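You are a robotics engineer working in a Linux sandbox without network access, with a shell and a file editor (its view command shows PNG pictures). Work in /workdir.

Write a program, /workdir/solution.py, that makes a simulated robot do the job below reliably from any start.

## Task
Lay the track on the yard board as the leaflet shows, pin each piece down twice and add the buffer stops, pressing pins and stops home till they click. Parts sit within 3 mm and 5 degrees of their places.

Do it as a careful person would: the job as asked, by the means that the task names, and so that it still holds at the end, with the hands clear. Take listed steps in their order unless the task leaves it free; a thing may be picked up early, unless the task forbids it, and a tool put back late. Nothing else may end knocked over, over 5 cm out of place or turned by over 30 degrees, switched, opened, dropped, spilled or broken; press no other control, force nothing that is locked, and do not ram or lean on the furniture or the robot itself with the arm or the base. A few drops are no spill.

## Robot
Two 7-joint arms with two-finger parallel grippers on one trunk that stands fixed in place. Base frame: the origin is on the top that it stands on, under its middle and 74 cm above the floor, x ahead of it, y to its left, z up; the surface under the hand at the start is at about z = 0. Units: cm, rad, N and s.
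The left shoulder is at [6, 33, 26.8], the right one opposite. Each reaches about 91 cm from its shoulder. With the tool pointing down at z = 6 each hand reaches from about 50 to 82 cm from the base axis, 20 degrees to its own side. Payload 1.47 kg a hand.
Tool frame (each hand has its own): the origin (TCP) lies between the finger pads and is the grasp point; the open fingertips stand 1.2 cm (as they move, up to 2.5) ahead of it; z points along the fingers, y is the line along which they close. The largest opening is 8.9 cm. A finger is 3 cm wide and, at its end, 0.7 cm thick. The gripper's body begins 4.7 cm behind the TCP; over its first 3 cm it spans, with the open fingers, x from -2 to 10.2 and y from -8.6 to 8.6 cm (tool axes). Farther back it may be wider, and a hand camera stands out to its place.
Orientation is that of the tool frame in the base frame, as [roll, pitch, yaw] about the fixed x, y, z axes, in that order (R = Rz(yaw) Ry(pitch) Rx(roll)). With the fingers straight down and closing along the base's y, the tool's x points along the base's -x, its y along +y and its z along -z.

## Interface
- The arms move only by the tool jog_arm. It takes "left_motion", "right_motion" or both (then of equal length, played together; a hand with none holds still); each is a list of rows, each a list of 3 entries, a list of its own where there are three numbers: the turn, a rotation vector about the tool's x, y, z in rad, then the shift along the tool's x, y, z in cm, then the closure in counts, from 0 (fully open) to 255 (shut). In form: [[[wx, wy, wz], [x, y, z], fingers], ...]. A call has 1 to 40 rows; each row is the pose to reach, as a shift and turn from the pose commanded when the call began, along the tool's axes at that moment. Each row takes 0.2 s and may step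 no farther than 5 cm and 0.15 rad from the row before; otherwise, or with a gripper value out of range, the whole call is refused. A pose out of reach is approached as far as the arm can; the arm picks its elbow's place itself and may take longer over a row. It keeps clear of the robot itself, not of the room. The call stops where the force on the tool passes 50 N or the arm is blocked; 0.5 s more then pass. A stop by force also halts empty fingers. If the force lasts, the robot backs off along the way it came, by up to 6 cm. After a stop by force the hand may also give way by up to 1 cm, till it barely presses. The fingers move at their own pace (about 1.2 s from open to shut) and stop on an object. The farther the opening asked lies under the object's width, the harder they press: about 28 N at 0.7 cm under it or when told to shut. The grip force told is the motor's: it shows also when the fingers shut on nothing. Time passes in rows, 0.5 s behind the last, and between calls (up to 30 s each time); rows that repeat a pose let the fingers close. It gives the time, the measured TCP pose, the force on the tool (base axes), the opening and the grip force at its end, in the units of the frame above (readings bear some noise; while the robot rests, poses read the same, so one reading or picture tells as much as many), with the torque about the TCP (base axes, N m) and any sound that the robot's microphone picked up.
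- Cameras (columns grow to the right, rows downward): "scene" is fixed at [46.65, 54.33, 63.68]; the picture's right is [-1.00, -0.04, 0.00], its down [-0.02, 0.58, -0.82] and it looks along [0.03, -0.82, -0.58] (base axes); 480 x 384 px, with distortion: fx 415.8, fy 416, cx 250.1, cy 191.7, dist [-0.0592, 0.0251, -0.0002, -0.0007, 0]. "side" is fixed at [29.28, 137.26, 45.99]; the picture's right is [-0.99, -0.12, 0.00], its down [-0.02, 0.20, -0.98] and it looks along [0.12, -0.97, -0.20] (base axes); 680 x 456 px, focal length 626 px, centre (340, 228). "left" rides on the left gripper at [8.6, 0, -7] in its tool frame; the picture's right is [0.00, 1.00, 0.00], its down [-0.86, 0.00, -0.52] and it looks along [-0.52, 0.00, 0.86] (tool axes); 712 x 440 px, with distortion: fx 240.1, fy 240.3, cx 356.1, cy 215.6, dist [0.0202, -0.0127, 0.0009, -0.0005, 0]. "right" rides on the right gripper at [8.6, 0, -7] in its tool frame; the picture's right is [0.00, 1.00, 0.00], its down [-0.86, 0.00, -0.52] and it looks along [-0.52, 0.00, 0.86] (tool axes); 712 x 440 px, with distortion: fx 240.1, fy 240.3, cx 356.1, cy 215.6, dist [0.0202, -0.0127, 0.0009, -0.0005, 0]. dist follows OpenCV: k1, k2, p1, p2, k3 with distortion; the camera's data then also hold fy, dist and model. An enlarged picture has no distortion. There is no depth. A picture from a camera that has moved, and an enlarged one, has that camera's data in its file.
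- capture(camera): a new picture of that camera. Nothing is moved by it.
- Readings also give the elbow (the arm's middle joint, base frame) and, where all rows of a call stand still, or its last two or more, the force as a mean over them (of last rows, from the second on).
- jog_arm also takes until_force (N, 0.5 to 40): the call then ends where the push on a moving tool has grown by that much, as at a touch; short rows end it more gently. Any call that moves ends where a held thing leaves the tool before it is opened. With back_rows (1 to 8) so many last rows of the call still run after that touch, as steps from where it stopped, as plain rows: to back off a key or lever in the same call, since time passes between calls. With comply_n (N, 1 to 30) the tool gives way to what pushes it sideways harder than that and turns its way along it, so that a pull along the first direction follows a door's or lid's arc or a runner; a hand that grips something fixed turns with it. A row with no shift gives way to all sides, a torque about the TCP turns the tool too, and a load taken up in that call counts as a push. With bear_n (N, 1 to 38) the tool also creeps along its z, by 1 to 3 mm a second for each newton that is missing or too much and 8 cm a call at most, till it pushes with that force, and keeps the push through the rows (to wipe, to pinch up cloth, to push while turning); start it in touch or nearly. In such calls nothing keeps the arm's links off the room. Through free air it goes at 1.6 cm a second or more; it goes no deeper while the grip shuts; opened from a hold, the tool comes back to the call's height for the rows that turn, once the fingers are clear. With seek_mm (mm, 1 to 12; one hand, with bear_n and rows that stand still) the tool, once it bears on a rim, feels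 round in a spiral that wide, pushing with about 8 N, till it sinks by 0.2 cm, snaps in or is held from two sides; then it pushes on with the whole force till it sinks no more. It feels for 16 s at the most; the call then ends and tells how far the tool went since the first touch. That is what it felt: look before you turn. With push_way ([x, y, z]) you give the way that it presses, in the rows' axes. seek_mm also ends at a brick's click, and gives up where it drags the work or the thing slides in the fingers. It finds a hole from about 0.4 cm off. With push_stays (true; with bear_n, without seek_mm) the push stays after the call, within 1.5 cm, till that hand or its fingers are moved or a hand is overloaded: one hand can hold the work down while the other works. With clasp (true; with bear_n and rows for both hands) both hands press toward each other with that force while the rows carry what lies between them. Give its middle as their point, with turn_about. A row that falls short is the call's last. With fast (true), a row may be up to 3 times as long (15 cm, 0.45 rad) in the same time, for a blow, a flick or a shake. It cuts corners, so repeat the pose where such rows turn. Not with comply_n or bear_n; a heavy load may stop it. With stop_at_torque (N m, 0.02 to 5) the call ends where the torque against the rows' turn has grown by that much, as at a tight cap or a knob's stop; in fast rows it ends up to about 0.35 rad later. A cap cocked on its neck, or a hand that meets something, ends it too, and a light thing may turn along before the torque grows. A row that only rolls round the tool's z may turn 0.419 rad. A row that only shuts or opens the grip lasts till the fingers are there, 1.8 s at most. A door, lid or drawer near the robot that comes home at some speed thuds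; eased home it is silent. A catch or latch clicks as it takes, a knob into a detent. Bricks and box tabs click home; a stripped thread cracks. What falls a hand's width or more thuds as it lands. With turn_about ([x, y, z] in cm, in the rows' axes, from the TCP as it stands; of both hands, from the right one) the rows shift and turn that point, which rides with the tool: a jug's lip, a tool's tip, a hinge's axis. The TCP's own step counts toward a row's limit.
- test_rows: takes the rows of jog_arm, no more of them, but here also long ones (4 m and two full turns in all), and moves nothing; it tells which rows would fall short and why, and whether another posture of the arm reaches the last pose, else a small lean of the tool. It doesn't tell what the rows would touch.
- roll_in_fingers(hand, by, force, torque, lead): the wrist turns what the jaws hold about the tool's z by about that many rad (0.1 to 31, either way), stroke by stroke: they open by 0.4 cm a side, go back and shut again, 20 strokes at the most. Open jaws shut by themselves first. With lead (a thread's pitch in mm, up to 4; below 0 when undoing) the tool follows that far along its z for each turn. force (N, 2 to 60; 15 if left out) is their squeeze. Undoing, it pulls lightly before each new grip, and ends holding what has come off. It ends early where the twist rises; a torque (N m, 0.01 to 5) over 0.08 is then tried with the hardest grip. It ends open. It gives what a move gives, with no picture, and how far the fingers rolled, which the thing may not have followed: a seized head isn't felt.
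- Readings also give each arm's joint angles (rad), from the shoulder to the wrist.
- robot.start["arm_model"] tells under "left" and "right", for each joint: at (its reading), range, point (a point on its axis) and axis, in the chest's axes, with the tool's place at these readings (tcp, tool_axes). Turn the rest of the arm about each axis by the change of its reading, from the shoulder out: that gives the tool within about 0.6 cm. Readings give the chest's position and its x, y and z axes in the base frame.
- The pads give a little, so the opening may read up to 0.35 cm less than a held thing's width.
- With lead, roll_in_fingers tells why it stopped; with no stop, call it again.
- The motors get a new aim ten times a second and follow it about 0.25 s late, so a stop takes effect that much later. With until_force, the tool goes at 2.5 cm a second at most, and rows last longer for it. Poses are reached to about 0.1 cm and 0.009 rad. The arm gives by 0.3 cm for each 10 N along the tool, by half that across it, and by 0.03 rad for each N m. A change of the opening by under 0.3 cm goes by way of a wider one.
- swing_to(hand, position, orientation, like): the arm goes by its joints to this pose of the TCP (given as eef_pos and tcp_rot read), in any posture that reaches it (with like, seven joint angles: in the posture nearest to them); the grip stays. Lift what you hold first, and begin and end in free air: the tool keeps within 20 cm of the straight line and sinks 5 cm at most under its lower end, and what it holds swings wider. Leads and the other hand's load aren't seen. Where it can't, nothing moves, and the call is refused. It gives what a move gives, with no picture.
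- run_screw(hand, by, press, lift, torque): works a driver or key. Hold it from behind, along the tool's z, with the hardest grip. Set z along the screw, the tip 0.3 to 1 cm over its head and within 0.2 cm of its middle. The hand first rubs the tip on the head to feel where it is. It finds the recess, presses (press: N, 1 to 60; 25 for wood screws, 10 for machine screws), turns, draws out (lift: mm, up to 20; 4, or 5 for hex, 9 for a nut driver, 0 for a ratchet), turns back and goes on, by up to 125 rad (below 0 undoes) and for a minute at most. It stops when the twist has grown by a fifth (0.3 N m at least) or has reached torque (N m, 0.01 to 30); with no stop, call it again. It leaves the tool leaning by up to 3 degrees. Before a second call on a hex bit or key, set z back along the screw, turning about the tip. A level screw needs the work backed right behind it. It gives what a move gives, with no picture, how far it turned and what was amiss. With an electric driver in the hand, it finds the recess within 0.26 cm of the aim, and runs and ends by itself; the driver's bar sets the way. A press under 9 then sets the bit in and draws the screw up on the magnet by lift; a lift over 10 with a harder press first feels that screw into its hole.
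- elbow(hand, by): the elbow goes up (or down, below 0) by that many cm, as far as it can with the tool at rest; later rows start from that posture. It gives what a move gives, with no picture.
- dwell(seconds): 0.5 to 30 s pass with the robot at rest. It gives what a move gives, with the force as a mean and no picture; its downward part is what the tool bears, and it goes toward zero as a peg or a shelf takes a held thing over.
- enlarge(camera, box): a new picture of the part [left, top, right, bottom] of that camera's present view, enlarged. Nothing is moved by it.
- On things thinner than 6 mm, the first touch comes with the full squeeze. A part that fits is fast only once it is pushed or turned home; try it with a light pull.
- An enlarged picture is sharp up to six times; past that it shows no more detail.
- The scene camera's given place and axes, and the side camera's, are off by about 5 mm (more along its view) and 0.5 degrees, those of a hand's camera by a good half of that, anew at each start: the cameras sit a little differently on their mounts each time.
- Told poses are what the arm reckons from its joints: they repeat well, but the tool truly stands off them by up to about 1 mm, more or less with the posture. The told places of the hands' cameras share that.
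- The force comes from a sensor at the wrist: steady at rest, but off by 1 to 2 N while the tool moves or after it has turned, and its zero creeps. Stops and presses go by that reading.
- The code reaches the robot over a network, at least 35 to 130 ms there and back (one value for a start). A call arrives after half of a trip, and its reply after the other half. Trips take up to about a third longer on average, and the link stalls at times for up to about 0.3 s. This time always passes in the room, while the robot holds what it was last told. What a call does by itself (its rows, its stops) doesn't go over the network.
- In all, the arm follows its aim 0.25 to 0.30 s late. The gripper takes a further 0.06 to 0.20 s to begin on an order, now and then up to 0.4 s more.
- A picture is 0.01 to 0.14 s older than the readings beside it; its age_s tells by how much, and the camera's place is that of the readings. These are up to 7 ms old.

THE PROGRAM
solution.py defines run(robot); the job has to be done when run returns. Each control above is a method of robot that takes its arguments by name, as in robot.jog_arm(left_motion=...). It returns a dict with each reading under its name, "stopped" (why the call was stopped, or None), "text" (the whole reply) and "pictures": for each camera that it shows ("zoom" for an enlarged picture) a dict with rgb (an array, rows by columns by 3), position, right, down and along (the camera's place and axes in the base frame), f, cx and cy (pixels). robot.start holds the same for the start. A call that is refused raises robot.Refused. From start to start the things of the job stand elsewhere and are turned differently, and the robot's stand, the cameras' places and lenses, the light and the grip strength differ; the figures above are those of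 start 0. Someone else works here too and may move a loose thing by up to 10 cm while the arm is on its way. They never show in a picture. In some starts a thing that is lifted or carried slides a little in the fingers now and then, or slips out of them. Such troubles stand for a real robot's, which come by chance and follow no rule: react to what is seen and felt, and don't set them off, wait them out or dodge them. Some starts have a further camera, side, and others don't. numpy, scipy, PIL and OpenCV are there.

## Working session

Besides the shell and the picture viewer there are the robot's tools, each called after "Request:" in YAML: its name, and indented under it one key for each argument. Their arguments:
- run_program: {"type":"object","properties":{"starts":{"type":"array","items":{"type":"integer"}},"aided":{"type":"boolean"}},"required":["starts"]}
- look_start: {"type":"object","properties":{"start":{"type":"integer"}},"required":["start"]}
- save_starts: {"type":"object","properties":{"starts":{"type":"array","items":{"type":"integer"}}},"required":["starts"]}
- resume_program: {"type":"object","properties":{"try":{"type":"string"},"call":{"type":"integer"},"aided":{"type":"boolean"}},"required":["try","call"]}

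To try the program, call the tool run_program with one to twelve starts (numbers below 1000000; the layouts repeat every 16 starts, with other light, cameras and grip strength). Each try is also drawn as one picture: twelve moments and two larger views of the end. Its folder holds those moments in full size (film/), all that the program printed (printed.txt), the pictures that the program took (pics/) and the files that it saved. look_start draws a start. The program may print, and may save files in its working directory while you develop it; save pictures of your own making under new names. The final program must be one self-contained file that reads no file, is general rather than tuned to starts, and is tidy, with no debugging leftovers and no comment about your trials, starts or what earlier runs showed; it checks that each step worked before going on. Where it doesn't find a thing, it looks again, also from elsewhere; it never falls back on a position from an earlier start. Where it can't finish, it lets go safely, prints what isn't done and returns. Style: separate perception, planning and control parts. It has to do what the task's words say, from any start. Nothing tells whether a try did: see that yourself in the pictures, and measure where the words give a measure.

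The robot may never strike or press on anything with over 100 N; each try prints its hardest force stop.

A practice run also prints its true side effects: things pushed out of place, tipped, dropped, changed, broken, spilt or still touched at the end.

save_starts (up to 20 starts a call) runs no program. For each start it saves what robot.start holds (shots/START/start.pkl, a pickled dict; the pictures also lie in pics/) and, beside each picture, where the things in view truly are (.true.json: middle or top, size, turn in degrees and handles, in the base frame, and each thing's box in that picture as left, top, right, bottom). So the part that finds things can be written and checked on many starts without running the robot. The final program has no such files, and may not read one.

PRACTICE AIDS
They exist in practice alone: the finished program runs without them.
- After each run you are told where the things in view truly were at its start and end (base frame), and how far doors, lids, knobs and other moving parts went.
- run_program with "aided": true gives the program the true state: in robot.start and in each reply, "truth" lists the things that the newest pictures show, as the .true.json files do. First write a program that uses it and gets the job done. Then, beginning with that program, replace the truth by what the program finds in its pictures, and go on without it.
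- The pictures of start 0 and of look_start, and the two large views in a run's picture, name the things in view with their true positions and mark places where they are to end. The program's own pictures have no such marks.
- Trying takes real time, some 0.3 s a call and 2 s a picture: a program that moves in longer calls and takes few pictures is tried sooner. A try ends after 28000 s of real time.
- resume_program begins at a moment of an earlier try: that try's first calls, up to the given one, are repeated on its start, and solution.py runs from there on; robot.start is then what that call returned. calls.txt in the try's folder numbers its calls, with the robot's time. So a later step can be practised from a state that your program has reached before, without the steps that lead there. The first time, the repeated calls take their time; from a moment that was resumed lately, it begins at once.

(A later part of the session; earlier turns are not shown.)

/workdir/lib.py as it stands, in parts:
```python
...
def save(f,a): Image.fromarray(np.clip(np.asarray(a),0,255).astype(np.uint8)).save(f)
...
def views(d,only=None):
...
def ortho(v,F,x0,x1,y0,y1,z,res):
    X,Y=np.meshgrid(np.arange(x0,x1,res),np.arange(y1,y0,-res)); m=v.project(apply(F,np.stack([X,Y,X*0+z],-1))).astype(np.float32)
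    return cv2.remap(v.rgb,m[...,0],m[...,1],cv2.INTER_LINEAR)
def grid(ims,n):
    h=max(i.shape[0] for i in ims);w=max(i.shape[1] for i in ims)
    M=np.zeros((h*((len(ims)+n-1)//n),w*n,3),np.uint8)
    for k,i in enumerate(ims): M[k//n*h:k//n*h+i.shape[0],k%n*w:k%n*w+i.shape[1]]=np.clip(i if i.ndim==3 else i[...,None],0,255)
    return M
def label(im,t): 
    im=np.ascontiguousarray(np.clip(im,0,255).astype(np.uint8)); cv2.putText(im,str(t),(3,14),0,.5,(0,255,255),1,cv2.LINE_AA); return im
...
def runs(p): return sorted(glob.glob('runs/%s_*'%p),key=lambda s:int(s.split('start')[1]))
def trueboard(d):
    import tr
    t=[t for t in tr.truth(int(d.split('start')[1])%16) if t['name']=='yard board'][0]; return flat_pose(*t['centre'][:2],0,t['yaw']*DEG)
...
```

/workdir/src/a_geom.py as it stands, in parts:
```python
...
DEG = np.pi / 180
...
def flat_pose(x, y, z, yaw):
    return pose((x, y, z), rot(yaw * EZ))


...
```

```bash
cd /workdir && cat exp/s12.py exp/e5.py exp/e6.py exp/e7.py exp/e8.py exp/e9.py; cat tr.py sh.py exp/tb.py exp/e4.py
```

```text
ML= [[0.00431, -0.85527, -0.51817, 8.88803], [0.99999, 0.00317, 0.00308, 0.03654], [-0.00099, -0.51818, 0.85527, -7.51435], [0.0, 0.0, 0.0, 1.0]]
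MR= [[-0.00134, -0.85581, -0.51728, 8.45541], [0.99999, -0.00284, 0.0021, -0.07462], [-0.00327, -0.51728, 0.85581, -6.62679], [0.0, 0.0, 0.0, 1.0]]
B12= [[-0.70803, -0.70618, 0.0, 47.38309], [0.70618, -0.70803, 0.0, -41.67627], [0.0, 0.0, 1.0, 0.0], [0.0, 0.0, 0.0, 1.0]]
S0={'arm_model': {'left': {'at': [0.82606, 0.09809, 0.0466, 1.64096, -0.00471, 1.4022, -2.26718], 'range': [[-3.05433, 3.05433], [-2.02458, 2.05949], [-3.05433, 3.05433], [-0.05236, 3.15905], [-3.05433, 3.05433], [-1.65806, 3.10669], [-3.05433, 3.05433]], 'point': [[6.0, 33.0, 0.0], [6.0, 33.0, 0.0], [7.95, 30.89, 29.16], [11.3, 26.89, 28.65], [33.86, 0.04, 30.56], [33.86, 0.04, 30.56], [38.74, -5.79, 20.86]], 'axis': [[0.0, 0.0, -1.0], [0.7353, 0.6778, 0.0], [-0.0664, 0.072, -0.9952], [0.7659, 0.643, -0.0046], [-0.6334, 0.7556, 0.1673], [0.7664, 0.6424, 0.0001], [-0.0004, 0.0003, 1.0]], 'slides': [False, False, False, False, False, False, False], 'tcp': [38.75, -5.79, 5.88], 'tool_axes': [[-1.0, -0.0012, -0.0004], [-0.0012, 1.0, -0.0003], [0.0004, -0.0003, -1.0]]}, 'right': {'at': [-1.39242, -0.35954, 0.8025, 2.10888, 0.26512, 1.298, 2.44416], 'range': [[-3.05433, 3.05433], [-2.02458, 2.05949], [-3.05433, 3.05433], [-0.05236, 3.15905], [-3.05433, 3.05433], [-1.65806, 3.10669], [-3.05433, 3.05433]], 'point': [[6.0, -33.0, 0.0], [6.0, -33.0, 0.0], [4.17, -22.86, 27.43], [8.49, -25.55, 28.71], [36.65, -46.43, 26.68], [36.65, -46.43, 26.68], [42.48, -51.31, 16.97]], 'axis': [[0.0, 0.0, 1.0], [0.9841, 0.1774, 0.0], [-0.0624, 0.3462, 0.9361], [0.5644, 0.7858, -0.253], [0.7388, -0.6176, -0.2698], [0.6412, 0.7674, -0.0007], [-0.0007, -0.0004, -1.0]], 'slides': [False, False, False, False, False, False, False], 'tcp': [42.47, -51.31, 1.99], 'tool_axes': [[-1.0, -0.0014, 0.0007], [-0.0014, 1.0, -0.0004], [-0.0007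, -0.0004, -1.0]]}}, 'chest position': [-0.0, -0.02, 26.79], 'chest axes': [[1.0, 0.0004, 0.0], [-0.0004, 1.0, 0.0], [0.0, 0.0, 1.0]], 'left_tcp_rot': [-3.141, 0.0, -3.14], 'right_tcp_rot': [3.141, 0.0, -3.14], 'left_eef_pos': [38.75, -5.77, 32.69], 'right_eef_pos': [42.49, -51.31, 28.79]}
P0={'left': {'position': np.array([30.15, -5.81, 39.74]), 'right': np.array([-0.001,  1.   ,  0.   ]), 'down': np.array([0.855, 0.001, 0.518]), 'along': np.array([ 0.518,  0.001, -0.855]), 'f': 240.1, 'cx': 356.1, 'cy': 215.6, 'fy': 240.3, 'dist': np.array([ 0.02 , -0.013,  0.001, -0.001,  0.   ]), 'model': 'radial', 'age_s': 0.035}, 'right': {'position': np.array([ 33.82, -51.24,  35.82]), 'right': np.array([-0.001,  1.   ,  0.001]), 'down': np.array([0.856, 0.001, 0.518]), 'along': np.array([ 0.518,  0.001, -0.856]), 'f': 240.1, 'cx': 356.1, 'cy': 215.6, 'fy': 240.3, 'dist': np.array([ 0.02 , -0.013,  0.001, -0.001,  0.   ]), 'model': 'radial', 'age_s': 0.019}}
def setup(robot):
    global ArmModel
    AM=ArmModel; ArmModel=lambda s,side:AM(S0,side)
    robot.start['pictures']={h:dict(P0[h],rgb=np.zeros((440,712,3))) for h in P0}
    link,L,R=mkhands(robot); B=np.array(B12); L.mount=np.array(ML); R.mount=np.array(MR)
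    for h in (L,R):
        h.planner.room+=room_behind(B); h.mount[:3,:3]=Rotation.from_matrix(h.mount[:3,:3]).as_matrix()
        if h.reading('grip_force')>5: h.asked_opening=0
    B[:3,:3]=Rotation.from_matrix(B[:3,:3]).as_matrix()
    return link,L,R,B
def outl(v,c): return min(red_patches(v,c[2]) if c[2]<5 else red_all(v),key=lambda o:norm(o.middle-v.project(c)))
def red_all(v):
    n,l,st,m=cv2.connectedComponentsWithStats(red_mask(v).astype(np.uint8)); return [Outline(v,l==k) for k in range(1,n) if st[k,4]>300]
def getpin(h,c):
    O=[]
    k=h.travel([[viewpose(h,c,20,y,5,.2),viewpose(h,c,20,y,35,.2)] for y in range(0,360,45)])
    O.append(outl(h.look(c,3.5),c)); h.move(viewpose(h,c,20,45*k,35,.2)); O.append(outl(h.look(c,3.5),c))
    p=O[0].view.on_level(O[0].middle,c[2]); P,cost=fit_pin(O,pin_pose(p,unit(c-p))); log('pin',apply(P,[0,0,.75]),P[:3,2],cost/sum(len(o.pixels) for o in O)); return P
def run(robot):
    link,L,R=mkhands(robot)
    t=[t for t in robot.start['truth'] if t['name']=='yard board'][0]
    B=flat_pose(*t['centre'][:2],0,135*DEG)
    for h in (L,R): h.planner.room+=room_behind(B)
    calib(L,B); L.make_room(); calib(R,B)
    M=[];S=[]
    for u,y in ((14,135),(-13,-45)):
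        v=shot(R,apply(B,[u,0,2]),26,14,[y,y+30,y-30])
        for hh in HOLES[in_sight(v,apply(B,HOLES))]:
            p=find_hole(v,apply(B,hh),.6)
            if p is not None: M.append(hh);S.append(p)
    B=flat_fit(M,S,0); log('BOARD',repr(B.round(5).tolist()),np.abs(apply(B,M)-S).max(0))
    # touch
    T=pose(apply(B,[-20,4.5,BOARD_TOP+fingertip(0)]),pointing_down(45*DEG))
    R.travel([[raised(T,8),T]]); R.grip(0); R.move(raised(T,.6),wait=2)
    R.move(raised(T,-.4),step=.05,until_force=2); log('touch',R.tool[2,3]-fingertip(0),R.opening); R.move(wait=2)
    R.move(raised(T,8)); R.grip(6)
    G=apply(B,[[5.35,-19.45,2.2],[17.25,-19.45,2.2]]); obs=[]
    for y in (-45,135,45):
        v=shot(R,G.mean(0),21,10,[y,y+20,y-20],(0,))
        obs.append((v.eye,[find_ring(v,g,.8) for g in G]))
    rg=np.array([meeting_point(np.array([e for e,_ in obs]),np.array([unit(p[k]-e) for e,p in obs])) for k in (0,1)]); log('rings',rg,norm(rg[0]-rg[1]))
    P=flat_fit(rings_of('point'),rg,1.3); goal=B@LAYOUT[0][1]
    gs=[pose([4,0.15,.45+fingertip(3.6)],pointing_down(y)) for y in (0,np.pi)]
    k=R.travel([[raised(P@g,8),P@g,raised(goal@g,8),goal@g] for g in gs]); g=gs[k]; log('grasp',k)
    R.move(P@g); R.look(); R.grip(0); R.look(); R.move(raised(P@g,8)); R.look()
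    held=apply(R.tool@inv(g),rings_of('point')*[1,1,0]+[0,0,rg[:,2].mean()-1.3])
    for p in held:
        v=R.look(p,2); q=find_ring(v,p,.8); log('held',None if q is None else (q-p)@R.tool[:3,:3])
    R.travel([[raised(goal@g,8),goal@g]]); R.move(raised(goal@g,1.2)); R.look(); R.settle(raised(goal@g,.6)); R.move(wait=2)
    R.move(raised(goal@g,-.2),step=.1,until_force=4); R.move(wait=2); log('placed',(R.tool-goal@g)[:3,3]); R.look()
    R.grip(5); R.move(raised(goal@g,8))
    for p in apply(goal,rings_of('point')*[1,1,0]+[0,0,rg[:,2].mean()-1.3]):
        v=shot(R,p,18,2.5); q=find_ring(v,p,.8); log('laid',None if q is None else (q-p)@B[:3,:3],tru(link,'point',p))
    c=np.array([36.6,-13.9,3.25])
    v=shot(R,c,20,3); o=min(red_patches(v),key=lambda o:norm(o.middle-[356,220]))
    pin,cost=fit_pin([o],pin_pose(c,-EZ),lambda p:[p[0,2]/.02,p[1,2]/.02,(p[2,3]-3.25)/.05]); log('pin',pin[:3,3],cost/len(o.pixels))
    gs=[pose(pin[:3,3]*[1,1,0]+[0,0,2.6+fingertip(1.2)],pointing_down(y*DEG)) for y in (45,135,225,315)]
    R.grip(3); g=gs[R.travel([[raised(g,6),g] for g in gs])]
    R.settle(g); R.look(c,2.5); R.grip(0); R.look(c,2.5)
    for z in (.3,.6,1,2,6): R.move(raised(g,z),wait=1)
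    R.look(apply(R.tool,[0,0,3]),2); log(tru(link,'pin',R.tool[:3,3]))
def run(robot):
    link,L,R,B=setup(robot)
    goal=B@LAYOUT[0][1]; G=apply(goal,rings_of('point'))
    v=shot(R,G.mean(0),21,10,[-45,-25,135,115],(20,)); P=flat_fit(rings_of('point'),[find_ring(v,g,.8) for g in G],2.1)
    g=pose([4,0.15,.6+fingertip(3.6)],pointing_down(np.pi))
    R.travel([[raised(P@g,8),P@g]]); R.move(P@g); R.grip(0); R.move(raised(P@g,1.5))
    for it in range(2):
        held=apply(R.tool@inv(g),rings_of('point')); q=[find_ring(R.look(p,2),p,.8) for p in held]; log('held',(q-held)@B[:3,:3])
        q[1]=q[0]+unit(q[1]-q[0])*norm(held[1]-held[0])
        g=inv(flat_fit(rings_of('point'),q,(R.tool@inv(g))[2,3]))@R.tool
        R.settle(raised(goal@g,1.3 if it==0 else .6),.07)
    R.move(raised(goal@g,-.2),step=.1,until_force=4); log('placed',(R.tool-goal@g)[:3,3])
    R.grip(5); R.move(raised(goal@g,8))
    for p in G:
        v=shot(R,p,18,2.5,tilts=(20,)); q=find_ring(v,p,.8); log('laid',None if q is None else (q-p)@B[:3,:3],tru(link,'point',p))
    pin=getpin(L,np.array([24.7,6.1,.6]))
    a=unit(pin[:3,2]*[1,1,0])
    g=pose(pin[:3,3]*[1,1,0]+a*(.85+.2+1.6)+[0,0,.12+fingertip(0)],axes_from(-EZ,a))
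    L.grip(2); L.travel([[raised(g,7),g]]); L.move(g); L.look(pin[:3,3],3); L.grip(0); pinL=inv(L.tool)@pin; L.move(raised(g,8)); L.look()
    log(tru(link,'pin',L.tool[:3,3]))
    TL=pose([42,2,26],axes_from([0,-1,-1],[0,1,-1]))
    L.travel([[TL]]); pin=L.tool@pinL
    def take(pin): return pose(pin[:3,3]+pin[:3,2]*(.6-fingertip(1.2)),axes_from(pin[:3,2],L.tool[:3,2]))
    R.grip(3); R.travel([[backed(take(pin),8),take(pin)]])
    O=[outl(R.look(pin[:3,3],3),pin[:3,3])]; R.look()
    R.move(backed(take(pin),2.5)); O.append(outl(R.look(pin[:3,3],2.5),pin[:3,3]))
    p2,cost=fit_pin(O,pin); log('fit',(p2-pin)[:3,3]@R.tool[:3,:3],(p2-pin)[:3,2]@R.tool[:3,:3],cost/sum(len(o.pixels) for o in O),apply(p2,[0,0,.75]),tru(link,'pin',L.tool[:3,3]))
    R.move(take(pin),step=.5); R.look(pin[:3,3],2.5); R.grip(0); R.look(pin[:3,3],2.5); log('FL',L.force); L.grip(2); L.move(backed(L.aim,1.2))
    R.look(apply(pin,[0,0,1]),2);L.look(apply(pin,[0,0,1]),2); log(tru(link,'pin',L.tool[:3,3]))
    R.move(backed(R.aim,6)); log('PINR',(inv(R.tool)@backed(p2,6)).round(4).tolist())
def run(robot):
    link,L,R,B=setup(robot)
    goal=B@LAYOUT[0][1]; G=apply(goal,rings_of('point'))
    A=pointing_down(-45*DEG); tip=np.array([0.15,0,4.19])
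    def at(p): return pose(p-A@tip,A)
    def trace(name,p,depth,lim=12):
        R.move(at(p+EZ)); R.settle(at(p+.25*EZ),.05); R.move(wait=2); f0=R.force; out=[]
        base=R.aim; e=(apply(R.tool,tip)-p)@B[:3,:3]
        for z in np.arange(.15,depth+.26,.15):
            r=R.move(raised(base,-z),wait=1); f=R.force-f0
            out.append('%.2f:%.1f(%.0f,%.0f)'%(p[2]-apply(R.tool,tip)[2],f[2],*(f@B[:3,:3])[:2])+(' SOUND' if 'click' in r['text'] else ''))
            if f[2]>lim: break
        log('T',name,e,' '.join(out)); R.look(apply(R.tool,[0,0,3]),2.2)
    def out(p): R.move(raised(R.aim,.5),wait=1); R.move(raised(R.aim,2),step=.5); R.move(at(p+2*EZ)); log('T',tru(link,'point',p),tru(link,'pin',p),R.opening)
    H=apply(B,HOLES)
    def stereo(p,f,name):
        E=[];D=[]
        for d in ((-8.5,0),(0,0),(-5,7),(-5,-7)):
            R.move(at(p+2*EZ+A@[*d,0])); v=R.look(p,1.5); q=f(v,p,.8); E.append(v.eye); D.append(unit(q-v.eye))
        E=np.array(E);D=np.array(D)
        log('T',name,apply(inv(B),[meeting_point(E[:2],D[:2]),meeting_point(E[2:],D[2:])]))
    R.move(at(G[0]+2*EZ))
    stereo(G[0],find_ring,'ring0'); stereo(G[1],find_ring,'ring1'); stereo(H[2],find_hole,'hole2'); stereo(H[4],find_hole,'hole4')
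    for p in (H[4]-B[:3,0],H[2]+B[:3,0],G[1]+B[:3,0]):
        R.move(at(p+2*EZ),at(p+.3*EZ)); R.move(at(p-.4*EZ),step=.05,until_force=1.5); log('T touch',R.tool[2,3]); R.look(apply(R.tool,[0,0,3.5]),1.5); R.move(at(p+2.5*EZ))
    R.move(raised(R.aim,6))
    T=pose([45,-5,24],pointing_down(0)); R.travel([[T]])
    c=apply(T,[0,0,2.8])
    for t in (-45,-60):
        L.travel([[viewpose(L,c,24,90,t,0)]]); L.look(c,2.5)
    R.look(c,2)
E=0
def run(robot):
    link,L,R,B=setup(robot)
    S=flat_pose(26.205,-11.888,0,bearing([.277,-.959]))@pose([1.28,0,0])
    goal=B@pose(SOCKETS[0]); log(link.readings.get('truth') and [t for t in link.readings['truth'] if 'stop' in t['name']])
    gs=[pose([0,0,1.0+fingertip(3)],pointing_down(y)) for y in (np.pi,)]
    R.grip(5); g=gs[R.travel([[raised(S@g,6),S@g] for g in gs])]
    R.move(S@g); R.grip(0); R.move(raised(S@g,5)); R.look(apply(R.tool,[0,0,2]),3)
    R.travel([[raised(goal@g,4),goal@g]],floor=4); 
    for du,dv in ((.45,0),(-.45,0),(.3,0),(-.3,0),(.15,0),(-.15,0),(0,.3),(0,.15)):
        T=pose(B[:3,:3]@[du,dv,0])@goal@g
        R.settle(raised(T,.3),.05); R.move(raised(R.aim,-.55),step=.08,wait=2); log('T',(du,dv),(R.tool-goal@g)[:3,3]@B[:3,:3],R.force@B[:3,:3]); R.move(raised(R.aim,.7))
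    R.settle(raised(goal@g,.3),.05); R.look(apply(R.tool,[0,0,2]),3); out=[]; base=R.aim
    for z in np.arange(.2,4,.2):
        r=R.move(raised(base,-z),wait=1); f=R.force
        out.append('%.2f:%.1f(%.0f,%.0f)'%((goal@g-R.tool)[2,3],f[2],*(f@B[:3,:3])[:2]))
        if f[2]>25: break
    log('T',*out,(R.tool-goal@g)[:3,3]@B[:3,:3]); R.move(raised(R.tool,0)); R.grip(5); R.move(raised(R.aim,6)); R.look(goal[:3,3],4)
    log('T',[t for t in link.readings['truth'] if 'stop' in t['name']])
    # shoulder height
    R.grip(0)
    for p in ([5,-5.4],[5,-3.3]):
        T=pose(apply(B,[*p,BOARD_TOP+fingertip(0)]),pointing_down(-45*DEG)); R.move(raised(T,5),raised(T,.9)); R.move(raised(T,-.3),step=.05,until_force=2); log('T touch',(R.tool-T)[2,3]); R.move(raised(T,5))
def run(robot):
    link,L,R=mkhands(robot)
    t=[t for t in robot.start['truth'] if t['name']=='yard board'][0]
    B=flat_pose(*t['centre'][:2],0,135*DEG)
    for h in (L,R): h.planner.room+=room_behind(B)
    L.make_room(); R.grip(3.2)
    for p in ([26.2,3.33,4.9],[21.6,3.33,5.7],[26.2,-3.33,4.9]):
        for y in (-45,135):
            T=pose(apply(B,p),pointing_down(y*DEG))
            try:
                R.travel([[raised(T,4),T]],floor=4); q0=R.posture; R.move(T); e=(R.tool-T)[:3,3]; q1=R.posture
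                for k in range(3): R.move(raised(T,.5),wait=3)
                R.move(raised(T,4)); log('T',p,y,e,q0,q1,R.posture,R.planner.clearance(R.posture,3.2))
            except Trouble as e: log('T',p,y,e)
import json,glob,pickle,sys
def truth(i):
    d={}
    for f in glob.glob(f'shots/{i}/pics/*.true.json'):
        for t in json.load(open(f))['things']:
            t.pop('box',None)
            d[(t['name'],tuple(t.get('centre',t.get('top',[]))))]=t
    return [d[k] for k in sorted(d)]
if __name__=='__main__':
  for i in map(int,sys.argv[1:]):
    s=pickle.load(open(f'shots/{i}/start.pkl','rb'))
    print('==',i,s['left_eef_pos'],s['right_eef_pos'],s['left_tcp_rot'],s['right_tcp_rot'],s['chest position'],list(s['pictures']),s['pictures']['scene']['position'])
    for t in truth(i):
        if t['name']=='push pin': continue
        print('  ',t['name'][-14:],t['centre'],t['size'],t['yaw'],t['tilt'],{k:v for k,v in t.items() if k not in('name','centre','size','yaw','tilt','foot_top_z')})
    print('   pins',[(*t['centre'],t['tilt']) for t in truth(i) if t['name']=='push pin'])
import sys,os
from lib import *
a=os.environ['A'].split(); d=runs(a[0])[0] if '_' not in a[0] else 'runs/'+a[0].replace('_','_start'); lo,hi=int(a[1]),int(a[2]); f=float(a[3]) if len(a)>3 else .55
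V=views(d,range(lo,hi+1))
save('v/a.png',grid([label(cv2.resize(v.rgb*1.2,None,fx=f*712/v.width,fy=f*712/v.width,interpolation=cv2.INTER_AREA),'%d%s'%(v.n,v.cam[0])) for v in V.values()],min(len(V),int(1600/(712*f)))))
from lib import *
for i in sorted(map(int,os.listdir('shots'))):
    s=start(i); B=trueboard('start%d'%i); out=[]; t=time.time(); V=[]
    for k,p in s['pictures'].items():
        v=View(p); V.append(v)
        if k in('left','right'): v.tool=toolof(s,k); v.opening=8.9
        P,sc=spot_board(v,np.array([45.,0,0]),80,.4,np.arange(0,360,2.5)*DEG); d,a=pose_gap(P,B)
        r,c=np.nonzero(red_mask(v)); x,y,_=apply(inv(flat_pose(*B[:2,3],0,135*DEG)),v.on_level(np.column_stack([c,r]),1.2)).T; m=(abs(x)<50)&(abs(y)>9)&(abs(y)<30)
        out.append('%s %.2f %s %d/%d'%(k[:2],sc,'%.1f'%d if d<4 and a<.1 else 'X',(y[m]<0).sum(),(y[m]>0).sum()))
    print(i,' | '.join(out))
print(time.time()-t)
def run(robot):
    link,L,R=mkhands(robot)
    t=[t for t in robot.start['truth'] if t['name']=='yard board'][0]
    B=flat_pose(*t['centre'][:2],0,135*DEG)
    for h in (L,R): h.planner.room+=room_behind(B)
    def fing(h):
        for w in (2.0,8.9):
            h.grip(w); h.look(apply(h.tool,[0,0,1.5]),1.8+w*.35)
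    def shot(h,c,dist,opts,radius,up=.38):
        try: h.travel([[viewpose(h,c,dist,yaw,tilt,up)] for yaw,tilt,_ in opts],[o[2] for o in opts])
        except Trouble as e: log('skip',c,e); return
        h.look(c,radius)
    L.make_room()
    opts=[(y+dy,10+dt,abs(dy)/20+abs(dt)/15) for y in (45,225) for dy in (0,-20,20,-40,40) for dt in (0,-15,15)]
    for u in (-30,-5,20,42):
        shot(R,apply(B,[u,-12,1]),36,opts,19.5)
    for u,y in ((14,135),(-13,-45)):
        shot(R,apply(B,[u,0,2]),30,[(y+dy,10,abs(dy)/20) for dy in (0,-30,30,60,-60)],15)
    fing(R)
    P=[np.array(t['centre']) for t in robot.start['truth'] if t['name']=='push pin']
    first=True
    for p in sorted(P,key=lambda p:-norm(p[:2]-[6,33])):
        h=L if norm(p[:2]-[6,33])<66 else R
        shot(h,p,21,[(y,t,abs(t)/10) for y in range(0,360,45) for t in(0,15,-15)],4,.2)
        if h is L and first: fing(L); first=False
```

View /workdir/start0/pics/000_scene.png

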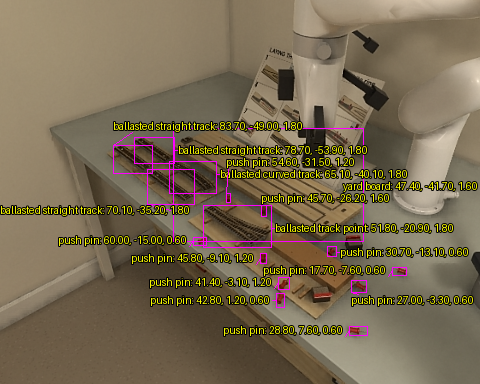

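View /workdir/start0/pics/000_right.png

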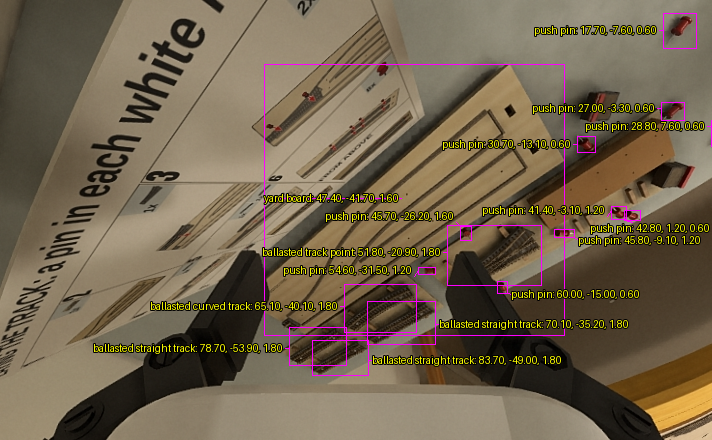

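```bash
cd /workdir && cat > exp/ov.py <<'E'
from lib import *
ims=[]
for d in runs('008'):
    V=list(views(d).values()); B=trueboard(d); B=flat_pose(*B[:2,3],0,135*DEG)
    parts=[]
    for v,(a,b) in zip(V[:4],((-46,-18),(-18,7),(7,31),(31,62))):
        parts.append(ortho(v,B,a,b,-31,6,1.2,.07))
    ims.append(label(np.hstack(parts)*1.4,d[-7:]))
save('v/a.png',grid(ims[:3],1)); save('v/b.png',grid(ims[3:6],1));save('v/c.png',grid(ims[6:9],1));save('v/d.png',grid(ims[9:],1))
E
python3 - < exp/ov.py; python3 tr.py 0 1 2 3 4 5 6 7 8 9 10 11 12 13 14 15 | grep -v "pins\|==" | grep -i "stop" | cut -c1-100
```

```text
(no output)
```

View /workdir/v/a.png

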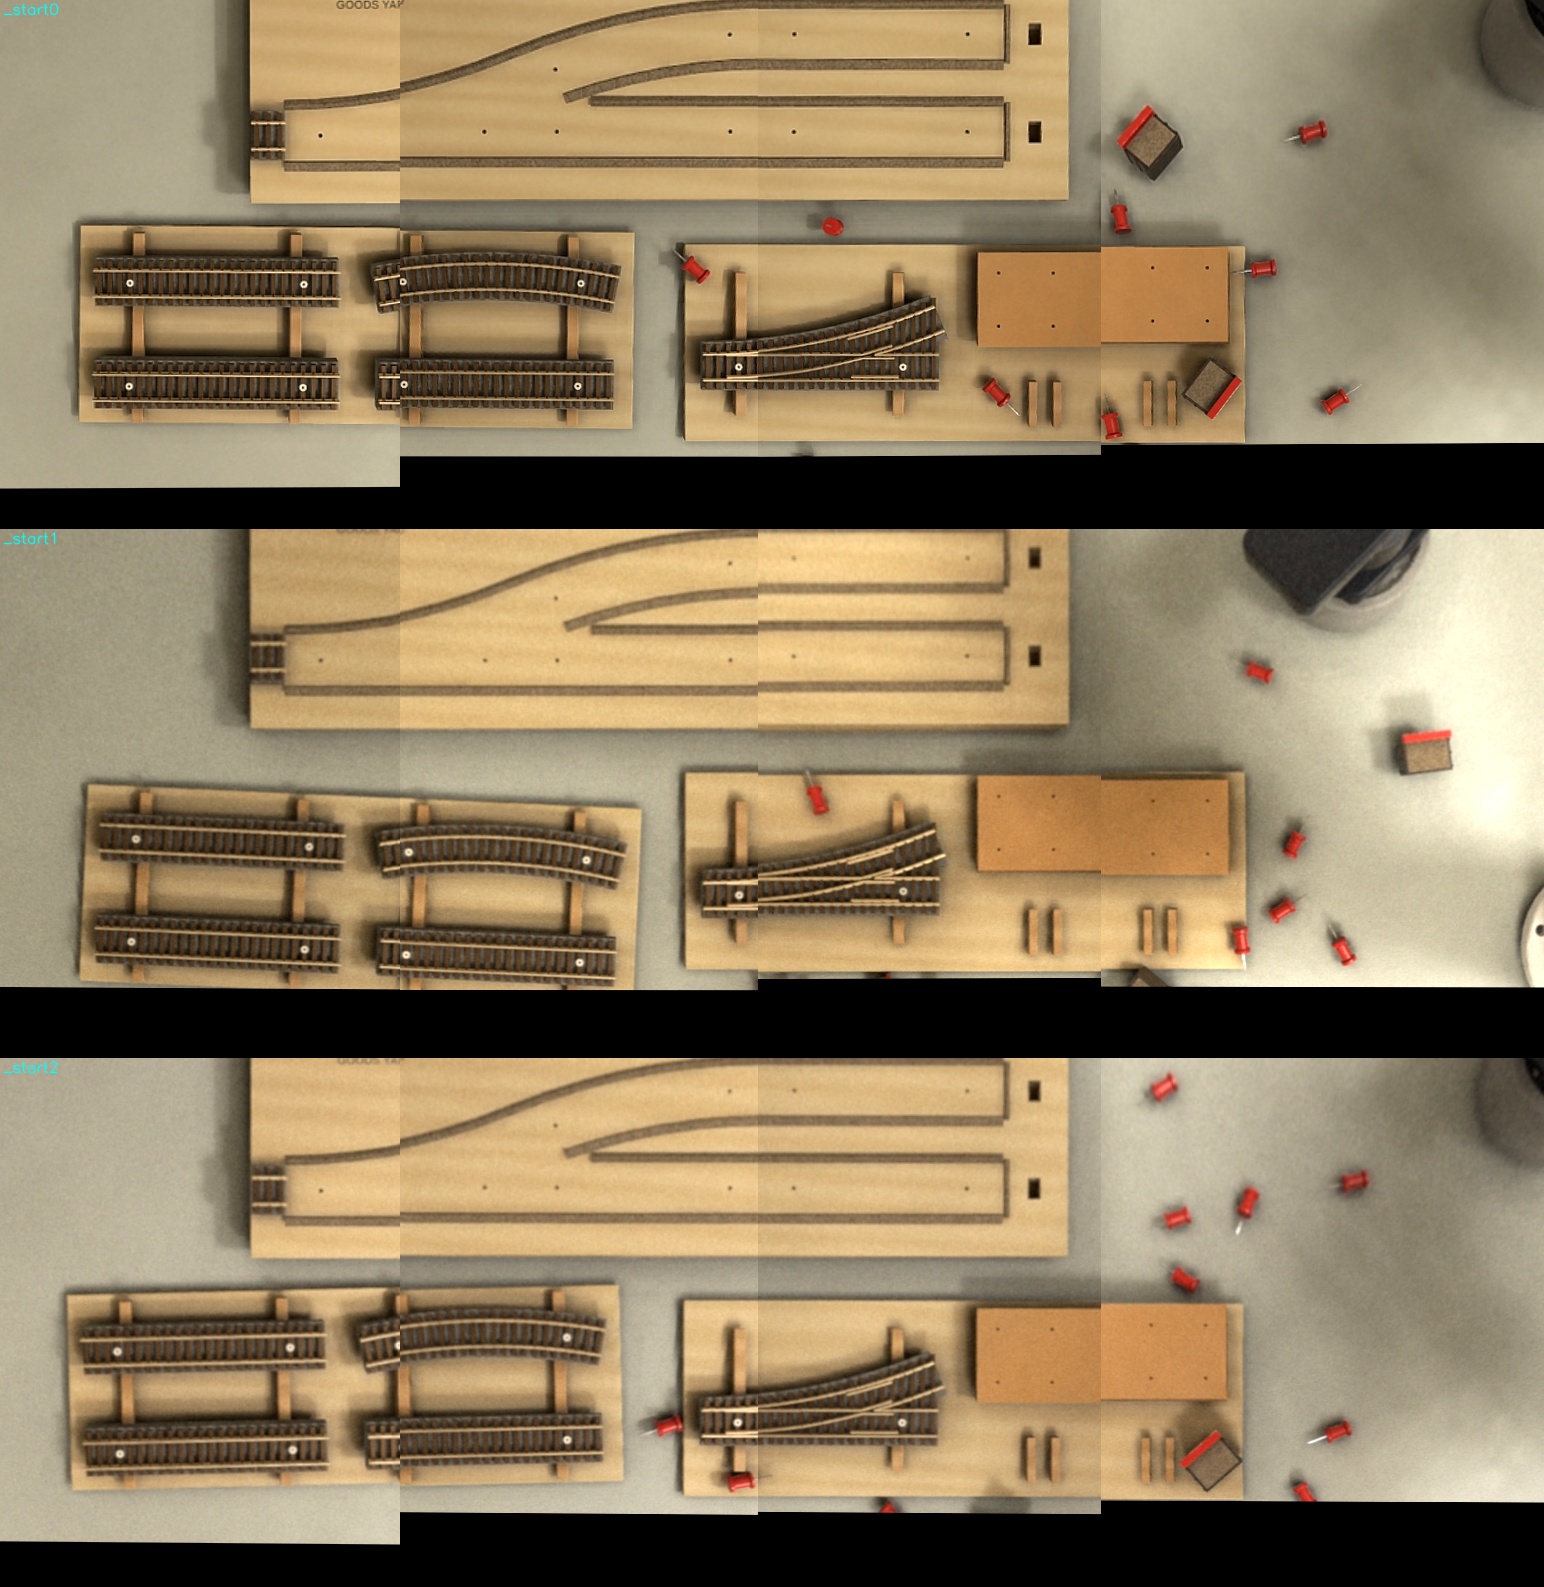

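```bash
cd /workdir && cat > exp/ov.py <<'E'
from lib import *
ims=[]
for d in runs('008')[3:]:
    V=list(views(d).values()); B=trueboard(d); B=flat_pose(*B[:2,3],0,135*DEG)
    parts=[]
    for v,(a,b) in zip(V[1:4],((-6,7),(7,31),(31,60))):
        parts.append(ortho(v,B,a,b,-28,4,1.2,.085))
    ims.append(label(np.hstack(parts)*1.4,d[-7:]))
save('v/a.png',grid(ims,2))
E
python3 - < exp/ov.py
```

```text
(no output)
```

View /workdir/v/a.png

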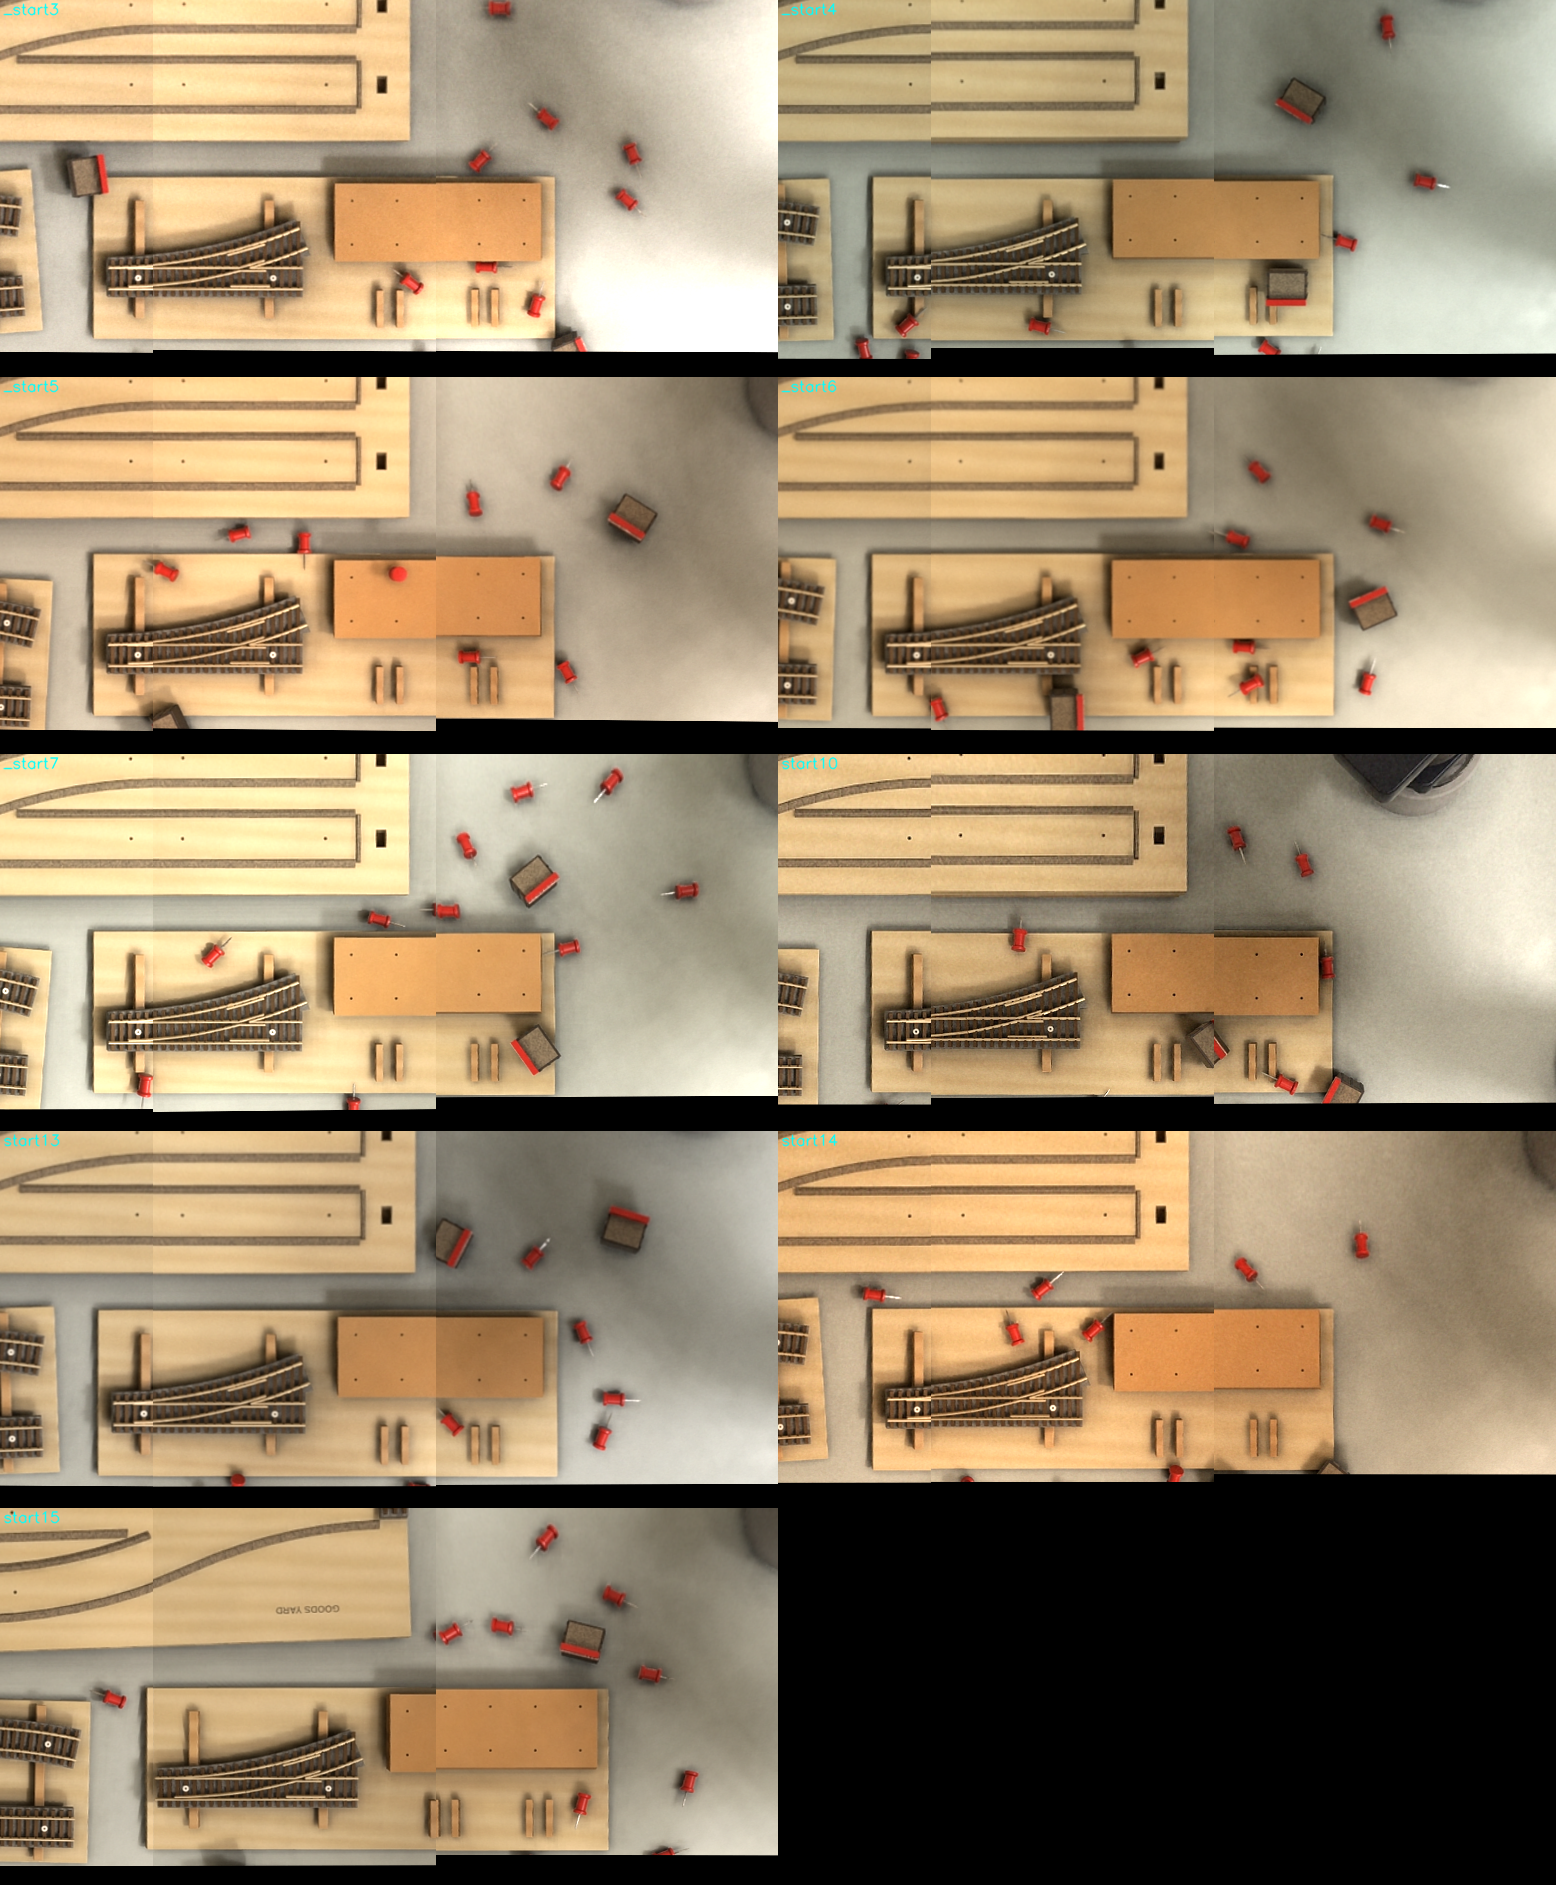

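```bash
cd /workdir && grep -h "^T" runs/01[3-7]_*/log.txt runs/019*/log.txt | cut -c1-420 | head -50; grep -h swing runs/012*/log.txt | cut -c1-90 | head -8; ./show 014 36 52 .45
```

```text
T board 1 [-0.02  0.01  0.25] -0.13:-0.2(-0,0) -0.03:-0.1(0,0) 0.12:1.4(0,0) 0.14:3.7(0,0) 0.14:5.1(-0,0)
T ([60.9, -52.7, 2.6], 135.0, 0) ([54.0, -43.6, 5.8], 69.0, 0) 1.16
T board 0.3 [0.02 0.   0.25] -0.15:0.0(0,0) 0.04:-0.2(0,0) 0.13:1.6(0,0) 0.14:3.8(0,0) 0.16:5.0(-0,0)
T ([60.9, -52.7, 2.6], 135.0, 0) ([54.5, -44.1, 5.8], 68.0, 1) 1.16
T board 0.15 [-0.03  0.    0.29] -0.14:0.3(-0,0) -0.00:-0.1(-0,-0) 0.13:1.1(0,0) 0.16:2.3(0,0) 0.27:3.5(1,1)
T ([60.9, -52.7, 2.6], 135.0, 0) ([54.7, -44.2, 5.8], 68.0, 2) 1.16
T ring [ 0.14 -0.01  0.  ]
T ring 0.35 [-0.03  0.03  0.28] -0.17:0.0(-0,0) 0.05:-0.1(-0,0) 0.17:0.0(0,0) 0.19:2.5(-0,-0) 0.20:4.5(1,1) 0.20:5.4(0,1)
T ([61.0, -52.7, 2.6], 135.0, 0) ([66.3, -56.3, 6.7], 68.0, 1) 1.16
T ring 0.2 [0.   0.   0.24] -0.12:-0.1(-0,0) 0.09:0.1(0,0) 0.18:0.0(0,0) 0.38:0.0(0,-0) 0.48:0.5(-0,-1) 0.57:2.0(0,-3) 0.67:1.9(-1,-2)
T ([61.0, -52.8, 2.6], 135.0, 0) ([66.5, -56.2, 6.8], 66.0, 3) 1.16
T ring 0 [-0.01 -0.02  0.25] -0.03:0.2(0,0) 0.06:0.0(0,-0) 0.19:1.4(0,-0) 0.20:3.7(1,0) 0.20:5.0(1,0) 0.20:7.3(2,0) 0.20:8.7(2,1) 0.21:10.9(2,1) 0.21:11.6(2,1) 0.23:13.5(1,0) 0.24:14.8(1,1) 0.24:15.7(1,0) 0.25:18.2(1,1) 0.25:18.9(1,1) 0.33:19.9(-0,1) 0.35:21.4(0,1)
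T ([61.1, -52.9, 2.6], 135.0, 0) ([67.0, -56.2, 4.5], 63.0, 6)
T ([62.2, -59.9, 2.7], -138.0, 90)
T ring [0.12 0.01 0.  ]
T ring 0 [0.02 0.02 0.24] -0.13:0.2(-0,-0) 0.09:0.2(0,0) 0.20:0.2(-0,0) 0.20:3.1(1,0) 0.20:3.7(-0,1) 0.20:6.6(1,1) 0.20:7.9(1,1) 0.19:10.3(1,1) 0.19:11.4(1,1) 0.22:13.5(1,1) 0.23:14.6(1,1) 0.23:15.0(0,1) 0.23:17.9(1,1) 0.28:18.3(-0,1) 0.29:19.7(0,1) 0.34:20.7(0,1) 0.35:23.5(1,2)
T ([61.0, -52.7, 2.7], 135.0, 0) ([67.1, -56.3, 4.5], 58.0, 8)
T ([68.3, -58.2, 3.5], 49.0, 90)
T [0.11 0.01 0.  ] (0, 0) [-0.11 -0.02 -0.07] [0.85 0.42 3.2 ]
T [0.11 0.   0.  ] (0.1, 0) [ 0.1  -0.07 -0.27] [-0.14  0.    0.2 ]
T [0.08 0.03 0.  ] (-0.1, 0) [-0.06 -0.03 -0.08] [0.28 0.14 2.4 ]
T [ 0.09 -0.01  0.  ] (0.2, 0) [ 0.15  0.04 -0.21] [ 0.14 -0.    0.  ]
T [ 0.09 -0.01  0.  ] (-0.2, 0) [-0.23 -0.03 -0.1 ] [1.06 0.35 3.5 ]
T [ 0.09 -0.02  0.  ] (0.3, 0) [ 0.32 -0.06 -0.25] [0. 0. 0.]
T [ 0.18 -0.01  0.  ] (0.4, 0) [ 0.37 -0.03 -0.23] [-0.14  0.    0.1 ]
T [ 0.24 -0.03  0.  ] (0, 0.2) [ 0.    0.2  -0.24] [-0.07 -0.07  0.4 ]
T [0.16 0.03 0.  ] (0, -0.2) [-0.1  -0.19 -0.1 ] [0.99 0.56 3.4 ]
T [0.14 0.03 0.  ] (0, 0.3) [ 0.    0.32 -0.08] [-0.   -0.14  2.4 ]
T [0.17 0.03 0.  ] (0, -0.3) [-0.09 -0.28 -0.08] [1.06 0.49 3.3 ]
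T ring 0 [-0.01  0.03  0.28] -0.14:0.1(0,0) 0.06:0.1(0,0) 0.15:0.1(0,-0) 0.27:0.0(0,0) 0.42:1.0(-0,-0) 0.55:1.9(-1,-2) 0.70:1.6(-1,-1) 0.87:1.4(-0,-1) 0.89:3.9(1,0) 0.91:3.8(-1,-0) 0.99:5.4(2,0) 1.06:6.4(0,0) 1.13:7.7(1,0) 1.37:6.1(-0,0) 1.50:6.5(-0,0) 1.51:8.6(1,1) 1.51:10.3(2,1) 1.52:13.3(4,2) 1.52:14.9(5,2) 1.53:16.4(6,3) 1.53:19.5(8,4) 1.56:21.2(9,4) 1.57:24.2(11,5)
T ([61.1, -52.8, 2.6], 135.0, 0) ([66.6, -56.1, 3.1], 58.0, 2)
T ([66.6, -56.1, 3.1], 58.0, 1)
T ring0 [[-23.54  -3.34   2.94]
T ring1 [[-11.73  -3.42   2.93]
T hole2 [[-7.   -3.36  2.  ]
T hole4 [[ 9.76 -3.38  2.06]
T touch 7.1
T touch 6.97
T touch 7.79
T (0.45, 0) [ 0.48 -0.03 -0.02] [0.64 1.34 5.5 ]
T (-0.45, 0) [-0.44 -0.12  0.  ] [-0.07  0.92  5.1 ]
T (0.3, 0) [ 0.2  -0.1  -0.17] [-2.55 -0.14  2.1 ]
T (-0.3, 0) [-0.36 -0.07 -0.02] [-0.07  0.92  5.  ]
T (0.15, 0) [ 0.13 -0.03 -0.19] [ 0.14 -0.14 -0.3 ]
T (-0.15, 0) [-0.21 -0.12  0.  ] [0.71 1.55 5.5 ]
T (0, 0.3) [-0.04  0.25  0.  ] [0.85 1.41 5.6 ]
T (0, 0.15) [ 0.    0.07 -0.06] [ 1.27 -0.43  3.  ]
T -0.04:0.0(0,0) 0.13:0.3(-0,-1) 0.17:4.3(4,-1) 0.48:2.1(4,-2) 0.58:6.3(5,0) 0.59:13.2(6,3) 0.59:19.8(7,6) 0.62:25.2(9,8) [ 0.09 -0.01 -0.62]
T []
T touch 0.20413601349978627
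# 1 swing r t 71.0 [55.36, -48.72, 14.8] F [-0.9, 0.3, -1.2] w 5.0 0.1   
# 3 swing r t 73.0 [65.22, -54.95, 13.1] F [-0.1, 0.0, -0.1] w 5.0 0.0   
# 16 swing r t 84.6 [61.27, -50.88, 11.82] F [-0.6, 0.3, -1.4] w 5.03 0.2   
# 18 swing r t 86.0 [52.83, -42.49, 11.75] F [-0.6, -0.1, -1.6] w 5.03 0.1   
# 20 swing l t 88.8 [26.94, 8.15, 11.63] F [-0.1, 0.2, 0.2] w 8.87 0.0   
# 25 swing l t 96.3 [27.25, 10.93, 13.31] F [0.1, -0.1, 0.3] w 2.01 0.0   
# 26 swing l t 99.7 [24.96, 7.99, 9.54] F [0.0, -0.1, 0.1] w 2.01 0.0   
# 32 swing l t 105.6 [42.0, 2.04, 26.02] F [-0.2, 0.0, 0.0] w 0.14 24.0   
```

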